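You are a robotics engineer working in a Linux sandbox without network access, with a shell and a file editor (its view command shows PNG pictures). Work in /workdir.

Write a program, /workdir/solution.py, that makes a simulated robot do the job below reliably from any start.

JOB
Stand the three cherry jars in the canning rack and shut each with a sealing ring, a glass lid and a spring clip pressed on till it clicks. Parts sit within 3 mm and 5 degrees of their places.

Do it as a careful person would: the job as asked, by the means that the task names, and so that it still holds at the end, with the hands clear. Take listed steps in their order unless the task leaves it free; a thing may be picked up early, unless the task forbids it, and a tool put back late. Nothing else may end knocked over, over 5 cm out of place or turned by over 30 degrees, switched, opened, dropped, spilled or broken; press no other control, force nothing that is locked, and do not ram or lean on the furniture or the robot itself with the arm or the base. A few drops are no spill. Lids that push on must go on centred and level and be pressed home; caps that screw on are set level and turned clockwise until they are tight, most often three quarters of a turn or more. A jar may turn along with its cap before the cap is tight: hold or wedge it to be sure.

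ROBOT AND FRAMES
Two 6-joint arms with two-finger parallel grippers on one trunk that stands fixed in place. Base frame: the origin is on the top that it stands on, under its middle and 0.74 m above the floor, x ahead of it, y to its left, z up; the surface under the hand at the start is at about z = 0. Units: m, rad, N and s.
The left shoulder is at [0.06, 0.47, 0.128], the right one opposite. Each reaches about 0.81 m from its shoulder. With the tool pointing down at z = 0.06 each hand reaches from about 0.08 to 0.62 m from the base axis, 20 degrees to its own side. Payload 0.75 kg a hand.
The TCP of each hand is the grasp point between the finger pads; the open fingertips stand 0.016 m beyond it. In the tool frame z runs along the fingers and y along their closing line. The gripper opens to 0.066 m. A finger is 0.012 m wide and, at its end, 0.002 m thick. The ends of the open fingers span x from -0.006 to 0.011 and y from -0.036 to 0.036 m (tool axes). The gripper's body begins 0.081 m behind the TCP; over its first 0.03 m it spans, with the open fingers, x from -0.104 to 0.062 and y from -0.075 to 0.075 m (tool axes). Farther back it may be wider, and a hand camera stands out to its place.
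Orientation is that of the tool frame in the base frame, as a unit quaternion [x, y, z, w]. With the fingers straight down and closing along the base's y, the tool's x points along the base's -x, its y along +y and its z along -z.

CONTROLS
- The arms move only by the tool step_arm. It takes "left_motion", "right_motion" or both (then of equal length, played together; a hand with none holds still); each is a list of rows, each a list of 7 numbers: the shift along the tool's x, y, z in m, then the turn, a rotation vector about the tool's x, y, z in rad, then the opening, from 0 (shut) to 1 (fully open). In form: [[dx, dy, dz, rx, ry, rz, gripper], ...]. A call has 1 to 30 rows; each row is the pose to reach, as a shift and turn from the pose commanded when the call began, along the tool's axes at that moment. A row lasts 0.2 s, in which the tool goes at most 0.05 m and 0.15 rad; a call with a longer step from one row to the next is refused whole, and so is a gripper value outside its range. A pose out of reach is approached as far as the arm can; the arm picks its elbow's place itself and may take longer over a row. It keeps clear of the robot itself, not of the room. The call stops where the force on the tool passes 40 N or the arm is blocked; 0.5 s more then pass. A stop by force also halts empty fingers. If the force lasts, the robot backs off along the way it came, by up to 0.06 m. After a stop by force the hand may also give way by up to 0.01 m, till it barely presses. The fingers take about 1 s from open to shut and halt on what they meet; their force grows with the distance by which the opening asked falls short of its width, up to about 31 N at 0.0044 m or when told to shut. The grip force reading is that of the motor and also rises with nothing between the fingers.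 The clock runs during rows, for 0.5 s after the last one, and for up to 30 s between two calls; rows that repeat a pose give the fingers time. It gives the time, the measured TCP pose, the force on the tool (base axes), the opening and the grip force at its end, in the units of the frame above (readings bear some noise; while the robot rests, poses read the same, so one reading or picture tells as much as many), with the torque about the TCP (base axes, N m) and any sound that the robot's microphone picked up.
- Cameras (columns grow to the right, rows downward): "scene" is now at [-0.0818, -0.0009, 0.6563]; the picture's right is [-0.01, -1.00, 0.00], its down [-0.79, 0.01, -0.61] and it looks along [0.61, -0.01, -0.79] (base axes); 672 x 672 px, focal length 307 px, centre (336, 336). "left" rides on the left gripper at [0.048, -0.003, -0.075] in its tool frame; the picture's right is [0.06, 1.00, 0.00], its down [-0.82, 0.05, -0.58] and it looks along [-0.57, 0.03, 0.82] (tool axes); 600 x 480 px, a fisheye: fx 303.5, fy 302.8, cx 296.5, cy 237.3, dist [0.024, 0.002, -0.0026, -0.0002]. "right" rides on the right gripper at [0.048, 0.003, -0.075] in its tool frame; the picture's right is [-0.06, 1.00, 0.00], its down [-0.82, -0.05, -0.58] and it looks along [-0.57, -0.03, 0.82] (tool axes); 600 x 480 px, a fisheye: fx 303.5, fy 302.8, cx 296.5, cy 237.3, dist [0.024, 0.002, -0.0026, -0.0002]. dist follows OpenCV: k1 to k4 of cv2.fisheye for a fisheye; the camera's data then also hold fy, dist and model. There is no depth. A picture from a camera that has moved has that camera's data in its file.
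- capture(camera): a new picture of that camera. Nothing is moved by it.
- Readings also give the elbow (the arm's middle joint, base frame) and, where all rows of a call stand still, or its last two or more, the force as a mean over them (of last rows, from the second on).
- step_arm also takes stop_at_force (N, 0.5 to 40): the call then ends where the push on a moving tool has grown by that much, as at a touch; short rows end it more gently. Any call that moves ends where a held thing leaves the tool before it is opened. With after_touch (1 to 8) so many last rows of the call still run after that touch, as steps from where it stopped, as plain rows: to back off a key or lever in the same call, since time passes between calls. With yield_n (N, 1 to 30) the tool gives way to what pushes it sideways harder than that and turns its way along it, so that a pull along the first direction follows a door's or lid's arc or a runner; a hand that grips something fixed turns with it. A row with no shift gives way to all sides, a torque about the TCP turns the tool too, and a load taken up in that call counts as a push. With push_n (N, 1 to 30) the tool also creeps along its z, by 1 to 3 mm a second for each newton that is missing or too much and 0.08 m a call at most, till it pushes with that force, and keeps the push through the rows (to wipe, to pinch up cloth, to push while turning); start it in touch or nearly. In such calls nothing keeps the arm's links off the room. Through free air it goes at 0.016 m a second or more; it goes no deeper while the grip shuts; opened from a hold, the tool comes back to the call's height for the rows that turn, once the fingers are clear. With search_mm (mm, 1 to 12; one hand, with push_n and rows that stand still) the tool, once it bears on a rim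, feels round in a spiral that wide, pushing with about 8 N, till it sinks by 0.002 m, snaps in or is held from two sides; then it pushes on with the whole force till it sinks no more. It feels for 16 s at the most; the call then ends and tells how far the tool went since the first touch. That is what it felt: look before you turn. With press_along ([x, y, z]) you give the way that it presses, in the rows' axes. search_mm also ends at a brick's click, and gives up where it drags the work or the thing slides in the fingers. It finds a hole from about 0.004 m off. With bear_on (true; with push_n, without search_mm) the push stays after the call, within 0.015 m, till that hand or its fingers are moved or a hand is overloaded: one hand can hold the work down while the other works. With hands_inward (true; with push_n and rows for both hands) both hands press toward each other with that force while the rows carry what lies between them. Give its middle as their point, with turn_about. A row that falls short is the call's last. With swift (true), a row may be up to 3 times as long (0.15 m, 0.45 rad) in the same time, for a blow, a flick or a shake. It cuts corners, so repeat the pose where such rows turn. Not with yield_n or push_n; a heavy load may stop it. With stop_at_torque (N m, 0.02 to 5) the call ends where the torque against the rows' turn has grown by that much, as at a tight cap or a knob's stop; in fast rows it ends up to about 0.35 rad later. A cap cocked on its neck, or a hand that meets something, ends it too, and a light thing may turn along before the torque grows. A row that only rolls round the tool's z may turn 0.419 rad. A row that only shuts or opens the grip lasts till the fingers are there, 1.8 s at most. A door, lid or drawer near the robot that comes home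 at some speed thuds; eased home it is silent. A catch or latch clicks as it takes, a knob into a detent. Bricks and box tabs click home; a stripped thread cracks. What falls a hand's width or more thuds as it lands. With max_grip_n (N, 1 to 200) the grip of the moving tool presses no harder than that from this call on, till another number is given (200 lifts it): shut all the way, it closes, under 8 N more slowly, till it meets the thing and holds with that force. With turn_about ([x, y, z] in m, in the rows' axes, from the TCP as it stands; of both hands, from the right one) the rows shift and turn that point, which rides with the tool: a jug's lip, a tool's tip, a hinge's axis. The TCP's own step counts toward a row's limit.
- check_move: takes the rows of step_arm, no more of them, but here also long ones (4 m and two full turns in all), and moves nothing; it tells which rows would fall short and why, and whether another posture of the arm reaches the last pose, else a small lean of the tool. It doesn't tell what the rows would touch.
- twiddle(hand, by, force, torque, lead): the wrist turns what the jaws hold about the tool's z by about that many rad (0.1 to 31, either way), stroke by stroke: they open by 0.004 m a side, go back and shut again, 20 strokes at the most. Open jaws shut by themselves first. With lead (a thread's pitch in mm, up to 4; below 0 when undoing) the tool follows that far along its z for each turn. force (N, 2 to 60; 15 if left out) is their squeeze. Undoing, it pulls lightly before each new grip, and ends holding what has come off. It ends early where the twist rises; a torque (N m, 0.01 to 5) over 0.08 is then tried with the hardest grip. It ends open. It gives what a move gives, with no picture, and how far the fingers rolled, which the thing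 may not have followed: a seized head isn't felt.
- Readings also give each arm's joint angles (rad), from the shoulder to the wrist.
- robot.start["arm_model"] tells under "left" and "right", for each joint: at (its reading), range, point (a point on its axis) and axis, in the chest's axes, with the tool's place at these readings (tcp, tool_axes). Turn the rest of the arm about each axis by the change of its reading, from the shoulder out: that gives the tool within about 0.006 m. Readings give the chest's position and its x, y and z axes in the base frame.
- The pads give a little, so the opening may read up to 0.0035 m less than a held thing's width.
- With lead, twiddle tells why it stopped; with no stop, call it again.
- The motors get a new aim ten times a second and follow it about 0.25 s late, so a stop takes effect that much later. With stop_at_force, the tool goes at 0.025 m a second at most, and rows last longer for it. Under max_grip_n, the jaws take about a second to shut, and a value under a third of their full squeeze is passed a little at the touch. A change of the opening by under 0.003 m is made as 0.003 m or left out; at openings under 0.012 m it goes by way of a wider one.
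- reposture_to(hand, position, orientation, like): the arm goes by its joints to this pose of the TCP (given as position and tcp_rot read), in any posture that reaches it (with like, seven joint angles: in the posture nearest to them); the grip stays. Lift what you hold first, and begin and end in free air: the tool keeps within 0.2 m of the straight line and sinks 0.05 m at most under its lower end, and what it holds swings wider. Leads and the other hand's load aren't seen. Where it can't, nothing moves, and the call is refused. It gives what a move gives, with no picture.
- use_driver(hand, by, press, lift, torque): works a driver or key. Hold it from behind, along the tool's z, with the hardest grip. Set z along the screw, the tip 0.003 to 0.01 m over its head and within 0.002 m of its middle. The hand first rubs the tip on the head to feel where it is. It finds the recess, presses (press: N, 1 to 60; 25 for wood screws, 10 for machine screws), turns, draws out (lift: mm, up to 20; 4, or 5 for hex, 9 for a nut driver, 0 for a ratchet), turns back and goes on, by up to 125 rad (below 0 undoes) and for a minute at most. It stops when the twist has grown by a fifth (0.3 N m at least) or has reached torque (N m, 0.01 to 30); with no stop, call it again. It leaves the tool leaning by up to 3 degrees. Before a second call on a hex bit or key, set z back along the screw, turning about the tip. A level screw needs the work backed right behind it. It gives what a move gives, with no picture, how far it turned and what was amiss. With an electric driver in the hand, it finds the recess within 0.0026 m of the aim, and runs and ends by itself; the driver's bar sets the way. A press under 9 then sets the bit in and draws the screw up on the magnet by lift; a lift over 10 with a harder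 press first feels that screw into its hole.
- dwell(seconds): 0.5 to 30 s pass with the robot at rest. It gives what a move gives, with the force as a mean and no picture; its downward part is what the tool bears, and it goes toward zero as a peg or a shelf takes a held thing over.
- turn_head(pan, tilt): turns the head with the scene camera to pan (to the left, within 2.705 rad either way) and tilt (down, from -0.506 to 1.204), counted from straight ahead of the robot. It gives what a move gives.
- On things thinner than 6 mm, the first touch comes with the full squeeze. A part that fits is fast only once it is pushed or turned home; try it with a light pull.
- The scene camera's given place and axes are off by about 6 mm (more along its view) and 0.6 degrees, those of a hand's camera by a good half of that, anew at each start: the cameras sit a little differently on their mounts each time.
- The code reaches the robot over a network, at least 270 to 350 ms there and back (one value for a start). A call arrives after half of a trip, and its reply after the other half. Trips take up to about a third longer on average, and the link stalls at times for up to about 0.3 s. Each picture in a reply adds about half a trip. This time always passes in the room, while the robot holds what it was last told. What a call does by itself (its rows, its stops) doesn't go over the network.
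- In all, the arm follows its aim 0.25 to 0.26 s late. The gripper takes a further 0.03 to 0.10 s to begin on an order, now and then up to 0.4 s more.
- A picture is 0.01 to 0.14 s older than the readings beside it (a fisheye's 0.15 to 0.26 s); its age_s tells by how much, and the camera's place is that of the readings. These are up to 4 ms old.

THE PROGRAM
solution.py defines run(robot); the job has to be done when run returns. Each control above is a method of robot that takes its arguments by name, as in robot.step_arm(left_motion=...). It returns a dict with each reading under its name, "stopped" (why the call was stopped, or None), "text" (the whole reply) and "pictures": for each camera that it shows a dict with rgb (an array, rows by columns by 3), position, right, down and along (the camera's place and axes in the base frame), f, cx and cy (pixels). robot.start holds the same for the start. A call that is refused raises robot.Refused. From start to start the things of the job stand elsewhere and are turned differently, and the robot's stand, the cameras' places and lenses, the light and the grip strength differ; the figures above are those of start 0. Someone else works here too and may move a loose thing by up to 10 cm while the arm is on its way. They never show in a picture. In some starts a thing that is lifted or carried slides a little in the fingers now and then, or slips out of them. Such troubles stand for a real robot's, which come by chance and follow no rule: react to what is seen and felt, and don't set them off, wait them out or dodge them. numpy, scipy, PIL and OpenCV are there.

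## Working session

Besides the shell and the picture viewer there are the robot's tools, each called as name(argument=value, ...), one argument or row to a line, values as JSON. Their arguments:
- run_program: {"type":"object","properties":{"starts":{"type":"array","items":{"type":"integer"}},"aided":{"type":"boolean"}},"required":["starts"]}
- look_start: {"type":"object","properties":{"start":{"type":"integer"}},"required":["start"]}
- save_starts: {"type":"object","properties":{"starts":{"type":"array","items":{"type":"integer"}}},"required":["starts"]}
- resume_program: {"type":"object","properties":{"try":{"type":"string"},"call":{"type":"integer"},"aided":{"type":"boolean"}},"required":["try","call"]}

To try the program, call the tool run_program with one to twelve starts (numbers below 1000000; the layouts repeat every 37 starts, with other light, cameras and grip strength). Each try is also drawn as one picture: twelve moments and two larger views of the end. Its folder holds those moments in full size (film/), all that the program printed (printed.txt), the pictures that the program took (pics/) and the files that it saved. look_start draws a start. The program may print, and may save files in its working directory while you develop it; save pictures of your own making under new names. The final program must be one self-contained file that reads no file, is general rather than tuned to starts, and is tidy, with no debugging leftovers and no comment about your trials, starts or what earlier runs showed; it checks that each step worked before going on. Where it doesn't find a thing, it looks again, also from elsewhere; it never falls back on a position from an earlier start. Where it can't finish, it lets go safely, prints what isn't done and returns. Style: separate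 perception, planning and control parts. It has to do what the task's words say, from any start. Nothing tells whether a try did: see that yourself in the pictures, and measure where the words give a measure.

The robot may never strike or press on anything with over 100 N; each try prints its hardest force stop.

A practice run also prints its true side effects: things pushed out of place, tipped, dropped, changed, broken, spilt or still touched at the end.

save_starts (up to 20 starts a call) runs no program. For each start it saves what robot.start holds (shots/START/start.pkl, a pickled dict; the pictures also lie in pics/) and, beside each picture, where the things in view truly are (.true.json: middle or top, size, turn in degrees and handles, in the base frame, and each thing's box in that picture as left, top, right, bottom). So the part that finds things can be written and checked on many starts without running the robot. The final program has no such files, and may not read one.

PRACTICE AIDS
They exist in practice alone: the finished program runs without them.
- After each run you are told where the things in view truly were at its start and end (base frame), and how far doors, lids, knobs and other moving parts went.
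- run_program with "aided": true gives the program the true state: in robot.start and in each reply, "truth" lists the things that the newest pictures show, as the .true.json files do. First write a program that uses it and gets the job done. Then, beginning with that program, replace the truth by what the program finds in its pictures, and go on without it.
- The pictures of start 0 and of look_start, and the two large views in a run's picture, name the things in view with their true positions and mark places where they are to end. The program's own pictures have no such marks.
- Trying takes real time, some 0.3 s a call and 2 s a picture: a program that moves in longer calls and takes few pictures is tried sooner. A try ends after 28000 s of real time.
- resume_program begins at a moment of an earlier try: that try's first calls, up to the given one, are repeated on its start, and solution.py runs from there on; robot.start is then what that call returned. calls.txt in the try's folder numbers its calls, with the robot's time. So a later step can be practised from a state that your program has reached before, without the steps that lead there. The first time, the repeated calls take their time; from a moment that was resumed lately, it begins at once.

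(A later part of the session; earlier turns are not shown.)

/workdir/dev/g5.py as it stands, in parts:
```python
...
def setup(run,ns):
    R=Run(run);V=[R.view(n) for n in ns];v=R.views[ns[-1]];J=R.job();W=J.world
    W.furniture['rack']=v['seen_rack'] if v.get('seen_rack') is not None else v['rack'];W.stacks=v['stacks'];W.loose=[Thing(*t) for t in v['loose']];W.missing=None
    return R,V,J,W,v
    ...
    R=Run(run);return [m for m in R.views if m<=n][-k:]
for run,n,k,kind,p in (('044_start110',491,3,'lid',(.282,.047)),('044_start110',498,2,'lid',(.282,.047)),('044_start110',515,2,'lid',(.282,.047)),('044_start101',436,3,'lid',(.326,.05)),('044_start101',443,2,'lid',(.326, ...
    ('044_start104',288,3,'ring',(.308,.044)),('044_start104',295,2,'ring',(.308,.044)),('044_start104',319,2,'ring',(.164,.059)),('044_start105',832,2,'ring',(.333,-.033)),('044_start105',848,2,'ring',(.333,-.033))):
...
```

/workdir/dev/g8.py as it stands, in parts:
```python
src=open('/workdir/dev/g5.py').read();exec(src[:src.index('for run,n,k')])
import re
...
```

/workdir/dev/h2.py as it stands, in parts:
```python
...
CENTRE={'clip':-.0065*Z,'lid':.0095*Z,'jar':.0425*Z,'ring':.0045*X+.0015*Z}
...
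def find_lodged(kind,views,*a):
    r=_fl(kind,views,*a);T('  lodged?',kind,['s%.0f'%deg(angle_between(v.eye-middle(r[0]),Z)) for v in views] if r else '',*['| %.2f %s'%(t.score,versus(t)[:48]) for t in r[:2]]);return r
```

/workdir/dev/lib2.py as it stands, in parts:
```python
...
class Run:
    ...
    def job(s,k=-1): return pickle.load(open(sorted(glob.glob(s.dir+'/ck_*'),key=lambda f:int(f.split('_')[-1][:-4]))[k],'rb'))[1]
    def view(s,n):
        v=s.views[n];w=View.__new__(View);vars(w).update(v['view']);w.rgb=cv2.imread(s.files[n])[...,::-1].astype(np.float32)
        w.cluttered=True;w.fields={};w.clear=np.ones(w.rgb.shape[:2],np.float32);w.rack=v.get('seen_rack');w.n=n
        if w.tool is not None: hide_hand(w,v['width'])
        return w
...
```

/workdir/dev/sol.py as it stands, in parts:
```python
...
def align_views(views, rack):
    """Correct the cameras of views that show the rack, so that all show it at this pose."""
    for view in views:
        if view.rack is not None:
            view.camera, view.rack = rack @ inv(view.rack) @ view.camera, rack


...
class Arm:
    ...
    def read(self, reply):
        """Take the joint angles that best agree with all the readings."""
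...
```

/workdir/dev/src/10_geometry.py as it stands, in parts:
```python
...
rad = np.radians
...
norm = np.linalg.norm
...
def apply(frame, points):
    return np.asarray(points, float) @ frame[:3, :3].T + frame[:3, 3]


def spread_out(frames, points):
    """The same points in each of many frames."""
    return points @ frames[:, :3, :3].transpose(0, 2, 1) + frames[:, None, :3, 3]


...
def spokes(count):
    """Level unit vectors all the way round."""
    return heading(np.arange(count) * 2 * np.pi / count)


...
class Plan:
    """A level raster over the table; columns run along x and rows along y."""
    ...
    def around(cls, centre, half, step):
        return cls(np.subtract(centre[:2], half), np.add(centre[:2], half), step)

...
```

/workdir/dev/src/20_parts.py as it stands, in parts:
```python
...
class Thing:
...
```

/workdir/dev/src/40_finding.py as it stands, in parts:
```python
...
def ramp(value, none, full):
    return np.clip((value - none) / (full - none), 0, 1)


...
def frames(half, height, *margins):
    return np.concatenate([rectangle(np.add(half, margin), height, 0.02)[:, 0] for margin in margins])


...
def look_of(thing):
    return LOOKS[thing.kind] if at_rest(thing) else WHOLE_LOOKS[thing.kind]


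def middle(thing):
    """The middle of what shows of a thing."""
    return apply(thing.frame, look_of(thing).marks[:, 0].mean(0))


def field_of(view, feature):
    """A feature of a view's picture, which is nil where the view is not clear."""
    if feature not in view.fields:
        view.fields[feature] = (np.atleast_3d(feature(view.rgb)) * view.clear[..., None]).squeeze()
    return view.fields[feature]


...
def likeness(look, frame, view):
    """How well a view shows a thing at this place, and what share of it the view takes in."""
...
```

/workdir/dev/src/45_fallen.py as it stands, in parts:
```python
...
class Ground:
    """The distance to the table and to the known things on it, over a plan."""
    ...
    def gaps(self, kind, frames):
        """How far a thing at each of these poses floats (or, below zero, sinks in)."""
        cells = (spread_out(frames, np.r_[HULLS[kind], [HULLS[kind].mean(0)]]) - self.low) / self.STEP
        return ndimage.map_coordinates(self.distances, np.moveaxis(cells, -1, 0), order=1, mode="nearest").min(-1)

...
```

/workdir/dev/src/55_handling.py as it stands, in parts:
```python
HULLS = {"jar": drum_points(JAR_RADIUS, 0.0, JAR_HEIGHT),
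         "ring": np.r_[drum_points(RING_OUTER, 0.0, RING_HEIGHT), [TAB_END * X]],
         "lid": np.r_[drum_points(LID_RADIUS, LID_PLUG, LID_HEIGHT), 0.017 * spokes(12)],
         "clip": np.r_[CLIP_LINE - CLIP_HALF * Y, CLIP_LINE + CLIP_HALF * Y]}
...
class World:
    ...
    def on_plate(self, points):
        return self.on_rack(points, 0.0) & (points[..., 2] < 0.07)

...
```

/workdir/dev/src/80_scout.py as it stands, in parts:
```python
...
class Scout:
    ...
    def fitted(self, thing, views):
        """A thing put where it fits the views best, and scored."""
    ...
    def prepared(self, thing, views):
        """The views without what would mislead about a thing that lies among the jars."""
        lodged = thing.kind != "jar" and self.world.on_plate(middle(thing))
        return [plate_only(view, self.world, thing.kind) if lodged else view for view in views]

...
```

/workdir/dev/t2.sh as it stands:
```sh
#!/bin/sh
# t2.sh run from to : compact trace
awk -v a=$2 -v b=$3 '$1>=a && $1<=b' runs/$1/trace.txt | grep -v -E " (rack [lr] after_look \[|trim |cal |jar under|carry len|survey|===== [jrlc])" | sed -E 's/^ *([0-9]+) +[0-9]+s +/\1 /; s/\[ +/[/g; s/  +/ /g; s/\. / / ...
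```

View /workdir/v/a.png

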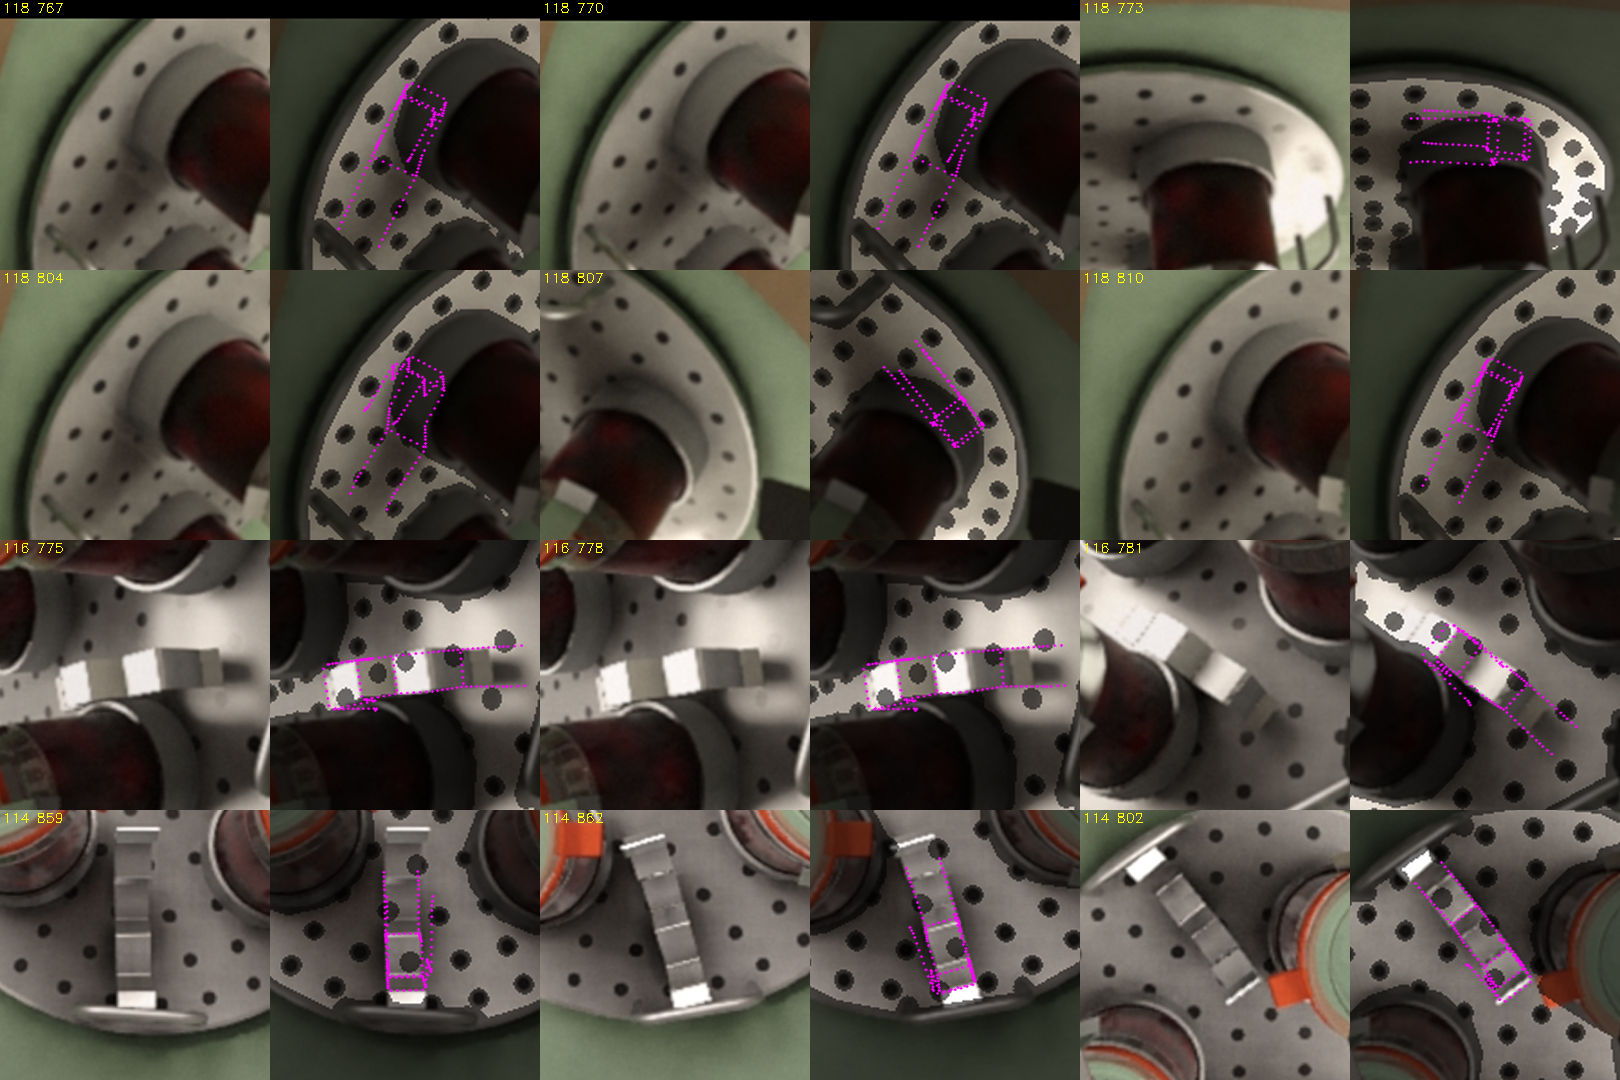

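```bash
cd /workdir/dev; cat src/70_workcell*; grep -n "def plan_view" -A62 src/50_planning.py
```

```text
@dataclass
class Load:
    """A thing in a hand, its pose in the tool frame, and the opening at which it was gripped."""
    thing: Thing
    grasp: Grasp
    hold: np.ndarray
    width: float


class Workcell:
    """Both arms among the things that are known: moves through free air, and looks."""

    def __init__(self, robot):
        self.link = Link(robot)
        self.arms = self.link.arms
        self.models = {side: arm.model for side, arm in self.arms.items()}
        self.fixtures = robot_fixtures([arm.nominal.shoulder for arm in self.arms.values()])
        self.world = World()
        self.unexplored = [Box(pose(), (1.0, 1.0, 0.1)), Box(pose(X), (0.52, 1.0, 0.2))]
        self.parked = set()

    def other(self, arm):
        return next(other for other in self.arms.values() if other is not arm)

    def obstacles(self, without=None):
        shapes, missing = self.world.shapes(without) + self.fixtures + self.unexplored, self.world.missing
        if missing is not None:
            height = JAR_HEIGHT if missing.kind == "jar" else 0.04
            shapes.append(Drum(pose(missing.position * (1, 1, 0)), 0.14, 0.0, height))
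        return shapes

    def planner(self, arm, without=None):
        other, load = self.other(arm), arm.load
        shapes = self.obstacles(without) + arm_shapes(other.model, other.q)
        if load is None:
            return Planner(arm.model, shapes, arm.opening)
        return Planner(arm.model, shapes, arm.width, apply(load.hold, HULLS[load.thing.kind]))

    def go(self, arm, q, without=None):
        """Move to joint angles along a free path."""
        if q is None or not np.isfinite(q).all():
            raise Trouble(f"the {arm.side} arm can't get to where it is needed")
        self.parked.discard(arm)
        arm.travel(self.planner(arm, without).route(arm.q, q), 0.04 if arm.load is None else 0.028)

    def park(self, arm):
        if arm not in self.parked:
            shoulder = arm.nominal.shoulder
            outward = 0.5 * np.sign(shoulder[1])
            self.go(arm, arm.model.joints(
                pose(shoulder * (1, 1, 0) + 0.22 * heading(outward) + 0.28 * Z, tool_axes(outward))))
            self.parked.add(arm)

    def open_hand(self, arm):
        """Take the fingers out of the camera's way, if there is room for that."""
        if arm.opening < FULL_OPENING and Planner(arm.model, self.obstacles()).clearance(arm.q)[0] > 0.005:
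            arm.grip(FULL_OPENING)

    def free_arm(self, side):
        """The arm of that side, with the other one out of its way."""
        self.park(self.other(self.arms[side]))
        return self.arms[side]

    def nearest_side(self, point):
        """The arm for a look at a point: the one that is out already, unless it is far from it."""
        return min(SIDES, key=lambda side: norm(point - self.arms[side].nominal.shoulder)
                   + 0.15 * (self.arms[side] in self.parked))

    def look(self, arm, target):
        """A picture from where the hand is; near the rack it also tells where the rack stands."""
        view = arm.look()
        if self.world.on_rack(target):
            view.rack = locate_rack(view, self.world.rack)
            if view.rack is not None:
                self.world.furniture["rack"] = view.rack
        return view

    def look_at(self, arm, target, distance, seen=(), **wishes):
        """Go and take a picture of target, from another side than the views in seen."""
        planner, eyes = self.planner(arm), [view.eye for view in seen]
        postures = (plan_view(planner, arm.q, target, distance + more, eyes, **wishes) for more in (0.0, 0.05, 0.12))
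        self.go(arm, next((q for q in postures if q is not None), None))
        return self.look(arm, target)

    def withdraw(self):
        """Take both hands clear of everything."""
        for arm in self.arms.values():
            self.park(arm)

    def overview(self):
        """A picture of the whole table from the head, with both arms out of the way."""
        self.withdraw()
        self.link.call("turn_head", pan=0.0, tilt=0.95)
        picture = self.link.picture("scene")
        return View(picture, given_camera(picture))
289:def plan_view(planner, q, target, distance, seen_from=(), slant=0.35, along=0 * X, berth=0.014, apart=0.75):
290-    """Joint angles for a look at target.
291-
292-    It is to be about that slanted, along a line, a berth wide of other things, and an angle apart from earlier looks.
293-    """
294-    options = []
295-    for tilt, azimuth in itertools.product((0.1, 0.35, 0.6, 0.85, 1.05), np.arange(12) * np.pi / 6):
296-        back = np.cos(tilt) * Z - np.sin(tilt) * heading(azimuth)
297-        sight = target + np.linspace(0.035, distance, 20)[:, None] * back
298-        hidden = sum(ramp(shape.distance(sight).min(), berth, 0.01) for shape in planner.obstacles)
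299-        alike = sum(max(0.0, apart - angle_between(back, eye - target)) for eye in seen_from)
300-        cost = abs(tilt - slant) + 2.0 * hidden + 3.0 * alike - 2.0 * abs(back @ along)
301-        options += [(viewing_pose(planner.model, target, distance, azimuth, tilt, roll), cost)
302-                    for roll in np.arange(8) * np.pi / 4]
303-    tools, costs = zip(*options)
304-    return planner.best(tools, q, 0.025, np.array(costs))
305-
306-
307-def rack_viewpoints(planner, centre, count):
308-    """Joint angles for varied looks at the rack."""
309-    outward = bearing(centre - planner.model.nominal.shoulder)
310-    low, high = (0.19, outward - 1.8, 0.0, -np.pi), (0.34, outward + 1.8, 0.85, np.pi)
311-    draws = np.random.default_rng(0).uniform(low, high, (600, 4))
312-    q = planner.model.joints(np.array([viewing_pose(planner.model, centre, *draw) for draw in draws]))
313-    q = q[planner.allowed(q)]
314-    return list(q[planner.clearance(q) > 0.045][:count])
315-
316-
317-def pinch_pose(point, azimuth, lean):
318-    """The tool pose with the middle of the fingertips at point and a level closing line."""
319-    axes = tool_axes(azimuth, lean)
320-    return pose(point - axes @ TIP, axes)
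```

```bash
cd /workdir; for s in 114 116 117 119; do echo == $s; uniq -c runs/045_start$s/printed.txt | cut -c1-120 | head -24; done; sh dev/t2.sh 045_start118 735 765 | head -30;  sh dev/t2.sh 045_start118 1100 1400 | grep -v lodged | grep -E "FOUND|SEARCH|inspect" | head -20
```

```text
== 114
      1 lid for cup 3: injected drop at [56. 21.]
      1 lid for cup 3: it has fallen
      1 lid among the jars: the fingers did not close on it as they should
      1 clip for cup 2: the left arm was stopped: stopped in row 7 (left hand): the held thing left the tool; the comman
      1 clip for cup 2: it has fallen
      1 clip for cup 1: injected drop at [12.  5.]
      1 clip for cup 1: it has fallen
     13 clip among the jars: the fingers did not close on it as they should
      1 clip among the jars: it has moved
      1 clip among the jars: the fingers did not close on it as they should
      9 clip for cup 1: the fingers did not close on it as they should
      1 clip for cup 1: it has moved
      1 clip for cup 1: the fingers did not close on it as they should
      1 Not done: clip for cup 1
== 116
      1 lid for cup 3: injected drop at [-59.  25.]
      1 lid for cup 3: it has fallen
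      1 clip for cup 2: the left arm was stopped: stopped in row 15 (left hand): the held thing left the tool; the comma
      1 clip for cup 2: it has fallen
      1 clip for cup 3: injected drop at [-7. -2.]
      1 clip for cup 3: it has fallen
     15 clip among the jars: the fingers did not close on it as they should
     10 clip for cup 3: the fingers did not close on it as they should
     15 clip for cup 1: the fingers did not close on it as they should
      1 Not done: clip for cup 1; clip for cup 3
== 117
      1 ring for cup 2: injected drop at [-12.   6.]
      1 ring for cup 2: it has fallen
      1 clip for cup 1: injected drop at [-11.  10.]
      1 clip for cup 1: it has fallen
      1 clip among the jars: there is no way to move it
      1 clip among the jars: the fingers did not close on it as they should
     10 clip among the jars: there is no way to move it
     10 clip for cup 1: there is no way to move it
      1 Not done: clip for cup 1
== 119
      1 ring for cup 3: injected drop at [52. 24.]
      1 ring for cup 3: it has fallen
      1 clip for cup 3: injected drop at [-47.  20.]
      1 clip for cup 3: it has fallen
      3 clip among the jars: the fingers don't get down round it
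      1 clip for cup 1: the lid under it is no longer in its place
      1 lid for cup 1: the fingers did not close on it as they should
      1 lid for cup 1: it is not where it was seen
      4 lid among the jars: there is no way to move it
      3 lid among the jars: it has moved
      2 lid among the jars: there is no way to move it
      1 lid among the jars: it has moved
      3 lid among the jars: there is no way to move it
      1 All three jars are in the rack and shut.
741 SEATED clip 0.42 off [-0.3 -0.2 2.8] at [334 -64 101] tilt 2 err [0.5 -0.8 1.3] T(tilt 0 z [80 121])
742 shut w 0.0
750 lower [0.1 -0.4 2.2]
751 press 14 tip [333.7 -64.3 120.4] [2.7, 3.1, 14.5]
752 !! step_arm snap None
752 press 20 tip [333.4 -65 119.4] [1.5, 2.0, 19.5]
753 PRESSED clip -2.2 True
753 SEARCH clip None
764 lodged? clip ['s40', 's54', 's19'] | 0.24 at [378 -102 50] tilt 36 err [45.1 -37.4 | 0.23 at [389 52 46] tilt 18 err [-40.2 69.1 -52
1117 inspect clip r None 0.26 at [388 51 51] tilt 17 err [-41.7 67.6 -48.4] T(tilt 0 z [78 119])
1170 inspect clip l 3 0.43 at [415 282 14] tilt 12 err [-2 0 0.3] T(tilt 91 z [-1 29])
1170 FOUND at [415 282 14] tilt 12 err [-2 0 0.3] T(tilt 91 z [-1 29])
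1176 inspect clip l 2 0.53 at [415 281 13] tilt 14 err [-2.1 -0.2 -0.6] T(tilt 91 z [-1 29])
1199 inspect clip l 2 0.42 at [242 240 21] tilt 1 err [-2.1 -1.9 -0.4] T(tilt 0 z [0 41])
1210 SEARCH clip [312.6 -10.8 138 ]
1229 inspect clip l 3 0.44 at [245 96 20] tilt 1 err [-0.9 -2.1 -1 ] T(tilt 0 z [0 41])
1229 FOUND at [245 96 20] tilt 1 err [-0.9 -2.1 -1 ] T(tilt 0 z [0 41])
1235 inspect clip l 2 0.44 at [245 96 21] tilt 1 err [-0.9 -1.9 -0.2] T(tilt 0 z [0 41])
```

```bash
cd /workdir; grep -E "found|gauge" runs/045_start118/trace.txt | cut -c1-200; sh dev/t2.sh 045_start118 545 735 | grep -E "inspect|FOUND|SEARCH|TROUBLE|move|!!|SEATED|survey"; sh dev/t2.sh 045_start118 1095 1172 | grep -v lodged; grep -E "survey" runs/045_start118/trace.txt | cut -c1-100
```

```text
 100  205s gauge [-2.   3.2 -0. ] {'rack': array([368., -12.]), 'ring board': array([ 323., -293.]), 'clip board': array([369., 314.]), 'pot': array([625., 465.]), 'leaflet': array([537., -20.])}
 100  205s   found jar 0.41 at [168.  64.  42.] tilt 0 err [-0.2 -1.9  0.5] T(tilt 0 z [ 0. 85.])
 100  205s   found jar 0.40 at [134. 261.  42.] tilt 0 err [-1.2 -2.3  0.5] T(tilt 0 z [ 0. 85.])
 100  205s   found jar 0.35 at [266. 447.  42.] tilt 0 err [-4.5 -1.1  0.5] T(tilt 0 z [ 0. 85.])
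 100  205s   found ring 0.78 at [ 278. -203.   22.] tilt 1 err [ 1.7 -0.8 -0.1] T(tilt 0 z [20. 23.])
 100  205s   found ring 0.77 at [ 278. -292.   22.] tilt 1 err [ 2.1 -0.6 -0.1] T(tilt 0 z [20. 23.])
 100  205s   found ring 0.74 at [ 279. -382.   22.] tilt 2 err [ 2.7 -0.6  0.4] T(tilt 0 z [20. 23.])
 100  205s   found lid 0.53 at [ 355. -181.   18.] tilt 2 err [ 2.2 -0.1 -0.5] T(tilt 0 z [ 8. 27.])
 100  205s   found lid 0.53 at [ 576. -315.   10.] tilt 4 err [ 3.3  0.5 -0. ] T(tilt 0 z [ 0. 19.])
 100  205s   found lid 0.44 at [  82. -104.    6.] tilt 6 err [ 0.9 -2.9 -3.6] T(tilt 0 z [ 0. 19.])
 100  205s   found clip 0.41 at [476. 172.   6.] tilt 1 err [-1.7  1.  -0.5] T(tilt 90 z [ 0. 14.])
 100  205s   found clip 0.38 at [405. 400.  15.] tilt 2 err [-3.7  0.9  0.4] T(tilt 90 z [ 8. 22.])
557 inspect clip l 2 0.58 at [217 141 8] tilt 3 err [-2.2 -2.1 0.7] T(tilt 90 z [0 14])
557 move left g7 stage [220 140] cost 1.63 lean 48/45
567 !! step_arm None stopped in row 22 (left hand): the held thing left the tool; the commanded pose is now the measured one
569 TROUBLE the left arm was stopped: stopped in row 22 (left hand): the held thing left the tool; the commanded pose is now the measured on
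571 TROUBLE it has fallen
571 SEARCH clip [217.1 147.9 65.5]
590 inspect clip l 3 0.53 at [166 156 8] tilt 0 err [-2.3 -2.3 0.6] T(tilt 90 z [0 14])
590 FOUND at [166 156 8] tilt 0 err [-2.3 -2.3 0.6] T(tilt 90 z [0 14])
596 inspect clip l 2 0.54 at [166 157 7] tilt 1 err [-2.1 -2.1 -0.2] T(tilt 90 z [0 14])
596 move left g7 stage [160 160] cost 1.68 lean 44/45
619 inspect clip l 2 0.46 at [161 157 21] tilt 0 err [-1 -1.7 0 ] T(tilt 0 z [0 41])
619 move left g3 final cost 0.40 lean 22/22
644 SEATED clip 0.40 off [-0.5 -0.6 1.6] at [430 -16 100] tilt 0 err [0.6 1.1 0.1] T(tilt 0 z [80 121])
656 !! step_arm snap None
664 inspect clip l 2 0.55 at [405 400 16] tilt 1 err [-3.8 0.4 0.5] T(tilt 90 z [8 22])
664 move left g47 stage [225.2 203 ] cost 2.71 lean 1/0
689 inspect clip l 2 0.53 at [219 198 7] tilt 1 err [-1.8 -1.4 0.4] T(tilt 90 z [0 14])
689 move left g7 stage [140 60] cost 1.45 lean 44/45
713 inspect clip r 2 0.45 at [139 61 21] tilt 1 err [-0.1 -2.1 0 ] T(tilt 0 z [0 41])
713 move right g0 final cost 0.13 lean 1/0
1117 inspect clip r None 0.26 at [388 51 51] tilt 17 err [-41.7 67.6 -48.4] T(tilt 0 z [78 119])
1170 inspect clip l 3 0.43 at [415 282 14] tilt 12 err [-2 0 0.3] T(tilt 91 z [-1 29])
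1170 FOUND at [415 282 14] tilt 12 err [-2 0 0.3] T(tilt 91 z [-1 29])
  51  126s survey 14
 218  489s survey 3
 571 1276s survey 3
 753 1707s survey 3
 782 1818s survey 3
 791 1853s survey 3
 917 2364s survey 3
 926 2397s survey 3
 991 2660s survey 3
1028 2778s survey 3
1089 3035s survey 3
1098 3077s survey 3
1117 3141s survey 14
1210 3385s survey 3
```

```bash
cd /workdir/dev; cp -r src src_old9; export OMP_NUM_THREADS=1; cat > g9.py <<'E'
# g9.py variant kinds : lodged-part measurements on recorded views
src=open('/workdir/dev/g5.py').read();exec(src[:src.index('for run,n,k')])
import re,time
variant=sys.argv[1]
def sharpness(rgb):
    fine,coarse=(norm(np.gradient(cv2.GaussianBlur(rgb,(0,0),b),axis=(0,1)),axis=(0,3)) for b in (.8,2.4))
    return ramp(fine/(coarse+1e-6),1.1,1.6).astype(np.float32)
if 's' in variant:
    _po=plate_only
    def plate_only(view,world,kind):
        v=_po(view,world,kind)
        v.fields[edges]=field_of(v,edges)*sharpness(view.rgb)[...,None]
        return v
if 'b' in variant:
    _d=Ground.doubt
    def unbalance(self,kind,frames):
        points=spread_out(frames,HULLS[kind]);gaps=ndimage.map_coordinates(self.distances,np.moveaxis((points-self.low)/self.STEP,-1,0),order=1,mode='nearest')
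        out=(points-points.mean(1,keepdims=True))@spokes(8).T
        return -(out-3*np.maximum(gaps-gaps.min(1,keepdims=True)-.001,0)[...,None]).max(1).min(1)
    def doubt(self,kind,frames):
        if len(frames)>100000: return _d(self,kind,frames)
        return _d(self,kind,frames)+.15*ramp(unbalance(self,kind,frames),.002,.012)
    Ground.doubt=doubt
for d in sorted(glob.glob('/workdir/runs/04[45]_*')):
    run=d.split('/')[-1];R=Run(run);J=R.job();W=J.world;ns=sorted(R.views);seen=[]
    for line in open(d+'/trace.txt'):
        m=re.match(r' *(\d+) +\d+s inspect (ring|lid|clip) [lr] (\d) ([\d.]+) at \[([^\]]*)\].*err \[([^\]]*)\]',line)
        if not m or m[2] not in sys.argv[2]: continue
        n,kind,k=int(m[1]),m[2],int(m[3]);at=np.array(m[5].split(),float)/1e3;e=np.array(m[6].split(),float)/1e3
        v=R.views[n];W.furniture['rack']=v['seen_rack'] if v.get('seen_rack') is not None else v['rack'];W.stacks=v['stacks'];W.loose=[Thing(*t) for t in v['loose']];W.missing=None
        if not W.on_plate(at) or sum(map(len,W.stacks))<3: continue
        ph=norm(e)>.05;key=at if ph else at-e
        if sum(norm(key-s)<.006 for s in seen)>=(1 if ph else 2) or len(seen)>5: continue
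        seen.append(key)
        th=min([t for t in W.loose if t.kind==kind],key=lambda t:norm(middle(t)-at))
        V=[R.view(x) for x in ns if x<=n][-k:];align_views(V,W.rack);plan=Plan.around(at,.04,.001)
        F=find_lodged(kind,V,plan,W,th)
        if not F: print(run[-3:],n,'none');continue
        f=J.scout.fitted(F[0],V);L=np.array([likeness(look_of(f),f.frame,w) for w in J.scout.prepared(f,V)])
        print(run[-3:],n,kind,k,'PH' if ph else 'T ','bred %.2f fit %.2f'%(F[0].score,f.score),'err %2.0f'%(1e3*norm(apply(f.frame,CENTRE[kind])-(at-e))),'share %.2f'%L[:,1].mean(),'up %4.1f'%f.frame[2,2],flush=True)
E
(python3 g9.py x clip > o_x.txt 2>&1; python3 g9.py s clip > o_s.txt 2>&1) & (python3 g9.py b clip > o_b.txt 2>&1;  python3 g9.py sb clip > o_sb.txt 2>&1); wait; paste <(cut -c1-70 o_x.txt) <(cut -c18-70 o_s.txt) <(cut -c18-70 o_b.txt) <(cut -c18-70 o_sb.txt) | sed 's/share/sh/g; s/bred//g; s/fit//g'
```

```text
Still running in the background as job /tmp/bash_jobs.1000/4d3f02cdfa78 (pid 13653).
```

```bash
cat /tmp/bash_jobs.1000/4d3f02cdfa78/stdout
```

```text
105 786 clip 3 T   0.44  0.44 err  1 sh 0.54 up  1.0	  0.43  0.43 err  1 sh 0.54 up  1.0	  0.44  0.44 err  1 sh 0.54 up  1.0	  0.43  0.43 err  1 sh 0.54 up  1.0
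106 671 clip 3 T   0.50  0.50 err  1 sh 0.41 up  1.0	  0.49  0.49 err  1 sh 0.41 up  1.0	  0.50  0.50 err  1 sh 0.41 up  1.0	  0.49  0.49 err  1 sh 0.41 up  1.0
106 879 clip 2 T   0.39  0.42 err  2 sh 0.72 up  1.0	  0.39  0.41 err  1 sh 0.72 up  1.0	  0.39  0.42 err  2 sh 0.72 up  1.0	  0.39  0.41 err  1 sh 0.72 up  1.0
107 922 clip 3 T   0.45  0.50 err  1 sh 0.78 up -0.0	  0.44  0.50 err  1 sh 0.78 up -0.0	  0.45  0.50 err  1 sh 0.78 up -0.0	  0.44  0.50 err  1 sh 0.78 up -0.0
107 928 clip 2 T   0.39  0.53 err  1 sh 0.75 up  0.0	  0.44  0.52 err  1 sh 0.75 up  0.0	  0.48  0.52 err  1 sh 0.75 up  0.0	  0.44  0.52 err  1 sh 0.75 up  0.0
t99 1143 clip 3 T   0.40  0.40 err  1 sh 0.59 up  1.0	   0.39  0.39 err  1 sh 0.59 up  1.0	   0.40  0.40 err  1 sh 0.59 up  1.0	   0.39  0.39 err  1 sh 0.59 up  1.0
t99 1149 clip 2 T   0.38  0.37 err  1 sh 0.50 up  1.0	   0.38  0.38 err  1 sh 0.50 up  1.0	   0.38  0.38 err  1 sh 0.50 up  1.0	   0.38  0.39 err  1 sh 0.50 up  1.0
t99 1341 clip 2 T   0.46  0.46 err  1 sh 0.70 up  1.0	   0.45  0.45 err  1 sh 0.70 up  1.0	   0.46  0.46 err  1 sh 0.70 up  1.0	   0.45  0.45 err  1 sh 0.70 up  1.0
t99 1359 clip 2 T   0.46  0.47 err  1 sh 0.59 up  1.0	   0.45  0.45 err  1 sh 0.59 up  1.0	   0.45  0.46 err  1 sh 0.59 up  1.0	   0.45  0.45 err  1 sh 0.59 up  1.0
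t99 1539 clip 2 T   0.45  0.45 err  1 sh 0.61 up  1.0	   0.44  0.45 err  1 sh 0.61 up  1.0	   0.45  0.45 err  1 sh 0.61 up  1.0	   0.44  0.44 err  1 sh 0.61 up  1.0
112 913 clip 3 T   0.44  0.44 err  1 sh 0.60 up  1.0	  0.43  0.43 err  1 sh 0.60 up  1.0	  0.44  0.44 err  1 sh 0.60 up  1.0	  0.42  0.43 err  1 sh 0.60 up  1.0
112 986 clip 2 T   0.43  0.43 err  3 sh 0.91 up  1.0	  0.42  0.43 err  8 sh 0.97 up  0.8	  0.40  0.43 err  3 sh 0.91 up  1.0	  0.43  0.43 err  3 sh 0.92 up  1.0
113 1044 clip 3 T   0.40  0.41 err  1 sh 0.54 up -0.5	   0.39  0.40 err  1 sh 0.54 up -0.5	   0.40  0.41 err  1 sh 0.54 up -0.5	   0.38  0.39 err  1 sh 0.54 up -0.5
113 1101 clip 2 T   0.43  0.44 err  1 sh 0.90 up -0.4	   0.43  0.43 err  1 sh 0.90 up -0.4	   0.43  0.44 err  1 sh 0.90 up -0.4	   0.43  0.43 err  1 sh 0.90 up -0.4
113 1123 clip 2 T   0.41  0.50 err  2 sh 0.88 up  0.1	   0.41  0.50 err  2 sh 0.88 up  0.1	   0.41  0.50 err  2 sh 0.88 up  0.1	   0.41  0.50 err  2 sh 0.88 up  0.1
113 1201 clip 2 T   0.47  0.51 err  1 sh 0.93 up  0.0	   0.45  0.51 err  1 sh 0.93 up  0.0	   0.47  0.51 err  1 sh 0.93 up  0.0	   0.45  0.51 err  1 sh 0.93 up  0.0
114 802 clip 3 T   0.43  0.43 err  6 sh 0.79 up -0.6	  0.44  0.45 err 13 sh 0.62 up -1.0	  0.41  0.42 err  5 sh 0.71 up -1.0	  0.45  0.47 err 19 sh 0.52 up -0.9
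114 810 clip 2 T   0.31  0.32 err 50 sh 0.43 up  0.4	  0.31  0.35 err 12 sh 0.71 up -0.1	  0.29  0.30 err  5 sh 0.86 up -0.9	  0.27  0.28 err  4 sh 0.86 up -0.9
115 772 clip 3 T   0.45  0.48 err  1 sh 0.78 up  0.0	  0.45  0.48 err  1 sh 0.78 up  0.0	  0.45  0.48 err  1 sh 0.78 up  0.0	  0.45  0.48 err  1 sh 0.78 up  0.0
115 853 clip 2 T   0.39  0.43 err  1 sh 0.83 up -0.1	  0.38  0.43 err  1 sh 0.83 up -0.1	  0.38  0.43 err  2 sh 0.83 up -0.1	  0.37  0.43 err  2 sh 0.84 up -0.0
116 781 clip 3 T   0.44  0.44 err  4 sh 0.73 up  1.0	  0.45  0.51 err 19 sh 0.40 up  0.5	  0.44  0.44 err  4 sh 0.73 up  1.0	  0.42  0.43 err 29 sh 0.62 up -0.1
116 787 clip 2 T   0.39  0.41 err 51 sh 0.58 up -0.8	  0.44  0.45 err 18 sh 0.58 up -0.2	  0.40  0.41 err 58 sh 0.60 up  0.8	  0.45  0.45 err 18 sh 0.57 up -0.2
117 829 clip 3 T   0.45  0.50 err  5 sh 0.86 up  1.0	  0.44  0.49 err  5 sh 0.85 up  1.0	  0.37  0.40 err 18 sh 0.81 up -0.7	  0.45  0.49 err  5 sh 0.86 up  1.0
117 835 clip 2 T   0.44  0.47 err  7 sh 0.92 up  1.0	  0.52  0.53 err 11 sh 0.85 up  0.7	  0.44  0.47 err  7 sh 0.92 up  1.0	  0.45  0.47 err  8 sh 0.88 up -0.3
118 773 clip 3 PH  0.41  0.41 err 84 sh 0.39 up  0.0	  0.21  0.21 err 72 sh 0.45 up  0.2	  0.33  0.34 err 76 sh 0.47 up  0.1	  0.21  0.21 err 72 sh 0.45 up  0.2
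118 810 clip 3 PH  0.32  0.37 err 86 sh 0.49 up -0.4	  0.14  0.16 err 89 sh 0.53 up  0.7	  0.24  0.31 err 87 sh 0.42 up  0.7	  0.12  0.13 err 90 sh 0.56 up -0.4
118 834 clip 2 PH  0.36  0.35 err 90 sh 0.28 up  0.6	  0.17  0.18 err 83 sh 0.26 up  0.2	  0.26  0.26 err 83 sh 0.31 up  0.3	  0.18  0.18 err 97 sh 0.28 up  0.4
118 852 clip 2 PH  0.35  0.36 err 87 sh 0.49 up -0.1	  0.20  0.20 err 86 sh 0.51 up -0.1	  0.34  0.36 err 88 sh 0.49 up -0.2	  0.19  0.20 err 87 sh 0.44 up  0.3
118 858 clip 2 PH  0.21  0.21 err 82 sh 0.82 up  0.0	  0.10  0.11 err 76 sh 0.46 up  1.0	  0.23  0.27 err 78 sh 0.47 up -0.5	  0.09  0.10 err 68 sh 0.53 up -0.3
118 874 clip 2 PH  0.39  0.40 err 90 sh 0.58 up -0.9	  0.17  0.16 err 93 sh 0.52 up -0.1	  0.44  0.49 err 129 sh 0.31 up -0.8	  0.18  0.18 err 92 sh 0.41 up -0.1
119 620 clip 3 T   0.37  0.43 err  3 sh 0.63 up  0.1	  0.36  0.43 err  3 sh 0.63 up  0.1	  0.37  0.43 err  3 sh 0.63 up  0.1	  0.36  0.42 err  3 sh 0.63 up  0.2
119 626 clip 2 T   0.38  0.43 err  1 sh 0.64 up  0.1	  0.37  0.43 err  1 sh 0.64 up  0.1	  0.38  0.43 err  1 sh 0.64 up  0.1	  0.37  0.43 err  1 sh 0.64 up  0.1
120 756 clip 3 T   0.47  0.47 err  1 sh 0.90 up  1.0	  0.46  0.46 err  1 sh 0.90 up  1.0	  0.47  0.47 err  1 sh 0.90 up  1.0	  0.46  0.46 err  1 sh 0.90 up  1.0
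120 832 clip 2 T   0.32  0.32 err 26 sh 0.87 up -0.4	  0.40  0.40 err  1 sh 0.78 up  1.0	  0.42  0.42 err  1 sh 0.78 up  1.0	  0.40  0.40 err  1 sh 0.78 up  1.0
121 782 clip 3 T   0.42  0.42 err  2 sh 0.76 up  1.0	  0.41  0.41 err  2 sh 0.76 up  1.0	  0.42  0.42 err  2 sh 0.76 up  1.0	  0.41  0.41 err  2 sh 0.76 up  1.0
121 877 clip 2 T   0.48  0.48 err  1 sh 0.82 up  1.0	  0.46  0.46 err  1 sh 0.82 up  1.0	  0.48  0.48 err  1 sh 0.82 up  1.0	  0.46  0.46 err  1 sh 0.82 up  1.0
```

```bash
cd /workdir/dev; export OMP_NUM_THREADS=1; python3 - <<'E'
s=open('g9.py').read()
s=s.replace("for d in sorted(glob","""if 'f' in variant:
    _d2=Ground.doubt
    def doubt2(self,kind,frames):
        if len(frames)>100000 or kind!='clip': return _d2(self,kind,frames)
        return _d2(self,kind,frames)+.08*ramp(np.abs(frames[:,2,1:3]).max(1),np.cos(rad(6)),np.cos(rad(20)))
    Ground.doubt=doubt2
if 'w' in variant:
    def rating(look,frame,views):
        scores,shares=np.transpose([likeness(look,frame,view) for view in views])
        return float(scores@shares/(shares.sum()+(0.05 if views[0].cluttered else .05+.3*(1-shares).sum())))
for d in sorted(glob""").replace("runs/04[45]_*'","runs/045_start'+sys.argv[3]").replace("(1 if ph else 2) or len(seen)>5","(1 if ph else 4) or len(seen)>5")
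open('g9.py','w').write(s)
E
timeout 570 sh -c '(python3 g9.py sf clip "11[3467]" > o_x.txt 2>&1) & (python3 g9.py sfw clip "11[3467]" > o_b.txt 2>&1); wait'; paste <(cut -c1-70 o_x.txt) <(cut -c18-70 o_b.txt) | sed 's/share/sh/g; s/bred//g; s/fit//g'
```

```text
113 1044 clip 3 T   0.30  0.40 err  2 sh 0.54 up -0.5	   0.23  0.32 err  1 sh 0.54 up -0.5
113 1101 clip 2 T   0.34  0.43 err  1 sh 0.90 up -0.4	   0.33  0.42 err  2 sh 0.90 up -0.4
113 1123 clip 2 T   0.38  0.50 err  2 sh 0.88 up  0.1	   0.37  0.48 err  2 sh 0.88 up  0.1
113 1201 clip 2 T   0.45  0.51 err  1 sh 0.93 up  0.0	   0.44  0.50 err  1 sh 0.93 up  0.0
114 802 clip 3 T   0.43  0.45 err 14 sh 0.63 up -1.0	  0.37  0.39 err 14 sh 0.63 up -1.0
114 810 clip 2 T   0.32  0.39 err  1 sh 0.68 up -1.0	  0.28  0.35 err  1 sh 0.68 up -1.0
114 827 clip 2 T   0.45  0.47 err 14 sh 0.62 up -1.0	  0.38  0.40 err 14 sh 0.62 up -1.0
114 845 clip 2 T   0.52  0.55 err 25 sh 0.49 up -1.0	  0.40  0.42 err 25 sh 0.50 up -1.0
116 781 clip 3 T   0.40  0.40 err  2 sh 0.72 up  1.0	  0.36  0.36 err  2 sh 0.72 up  1.0
116 787 clip 2 T   0.41  0.43 err  2 sh 0.59 up  1.0	  0.35  0.37 err 15 sh 0.78 up -1.0
116 804 clip 2 T   0.40  0.40 err  3 sh 0.67 up  1.0	  0.35  0.35 err  3 sh 0.67 up  1.0
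116 822 clip 2 T   0.41  0.40 err  6 sh 0.66 up  1.0	  0.35  0.35 err  6 sh 0.66 up  1.0
117 829 clip 3 T   0.44  0.49 err  5 sh 0.86 up  1.0	  0.43  0.47 err  5 sh 0.86 up  1.0
117 835 clip 2 T   0.44  0.46 err  7 sh 0.92 up  1.0	  0.42  0.45 err  7 sh 0.92 up  1.0
117 863 clip 2 T   0.47  0.55 err 16 sh 0.82 up  0.7	  0.43  0.51 err 16 sh 0.82 up  0.7
117 926 clip 2 T   0.35  0.36 err  1 sh 0.64 up  1.0	  0.30  0.31 err  1 sh 0.64 up  1.0
```

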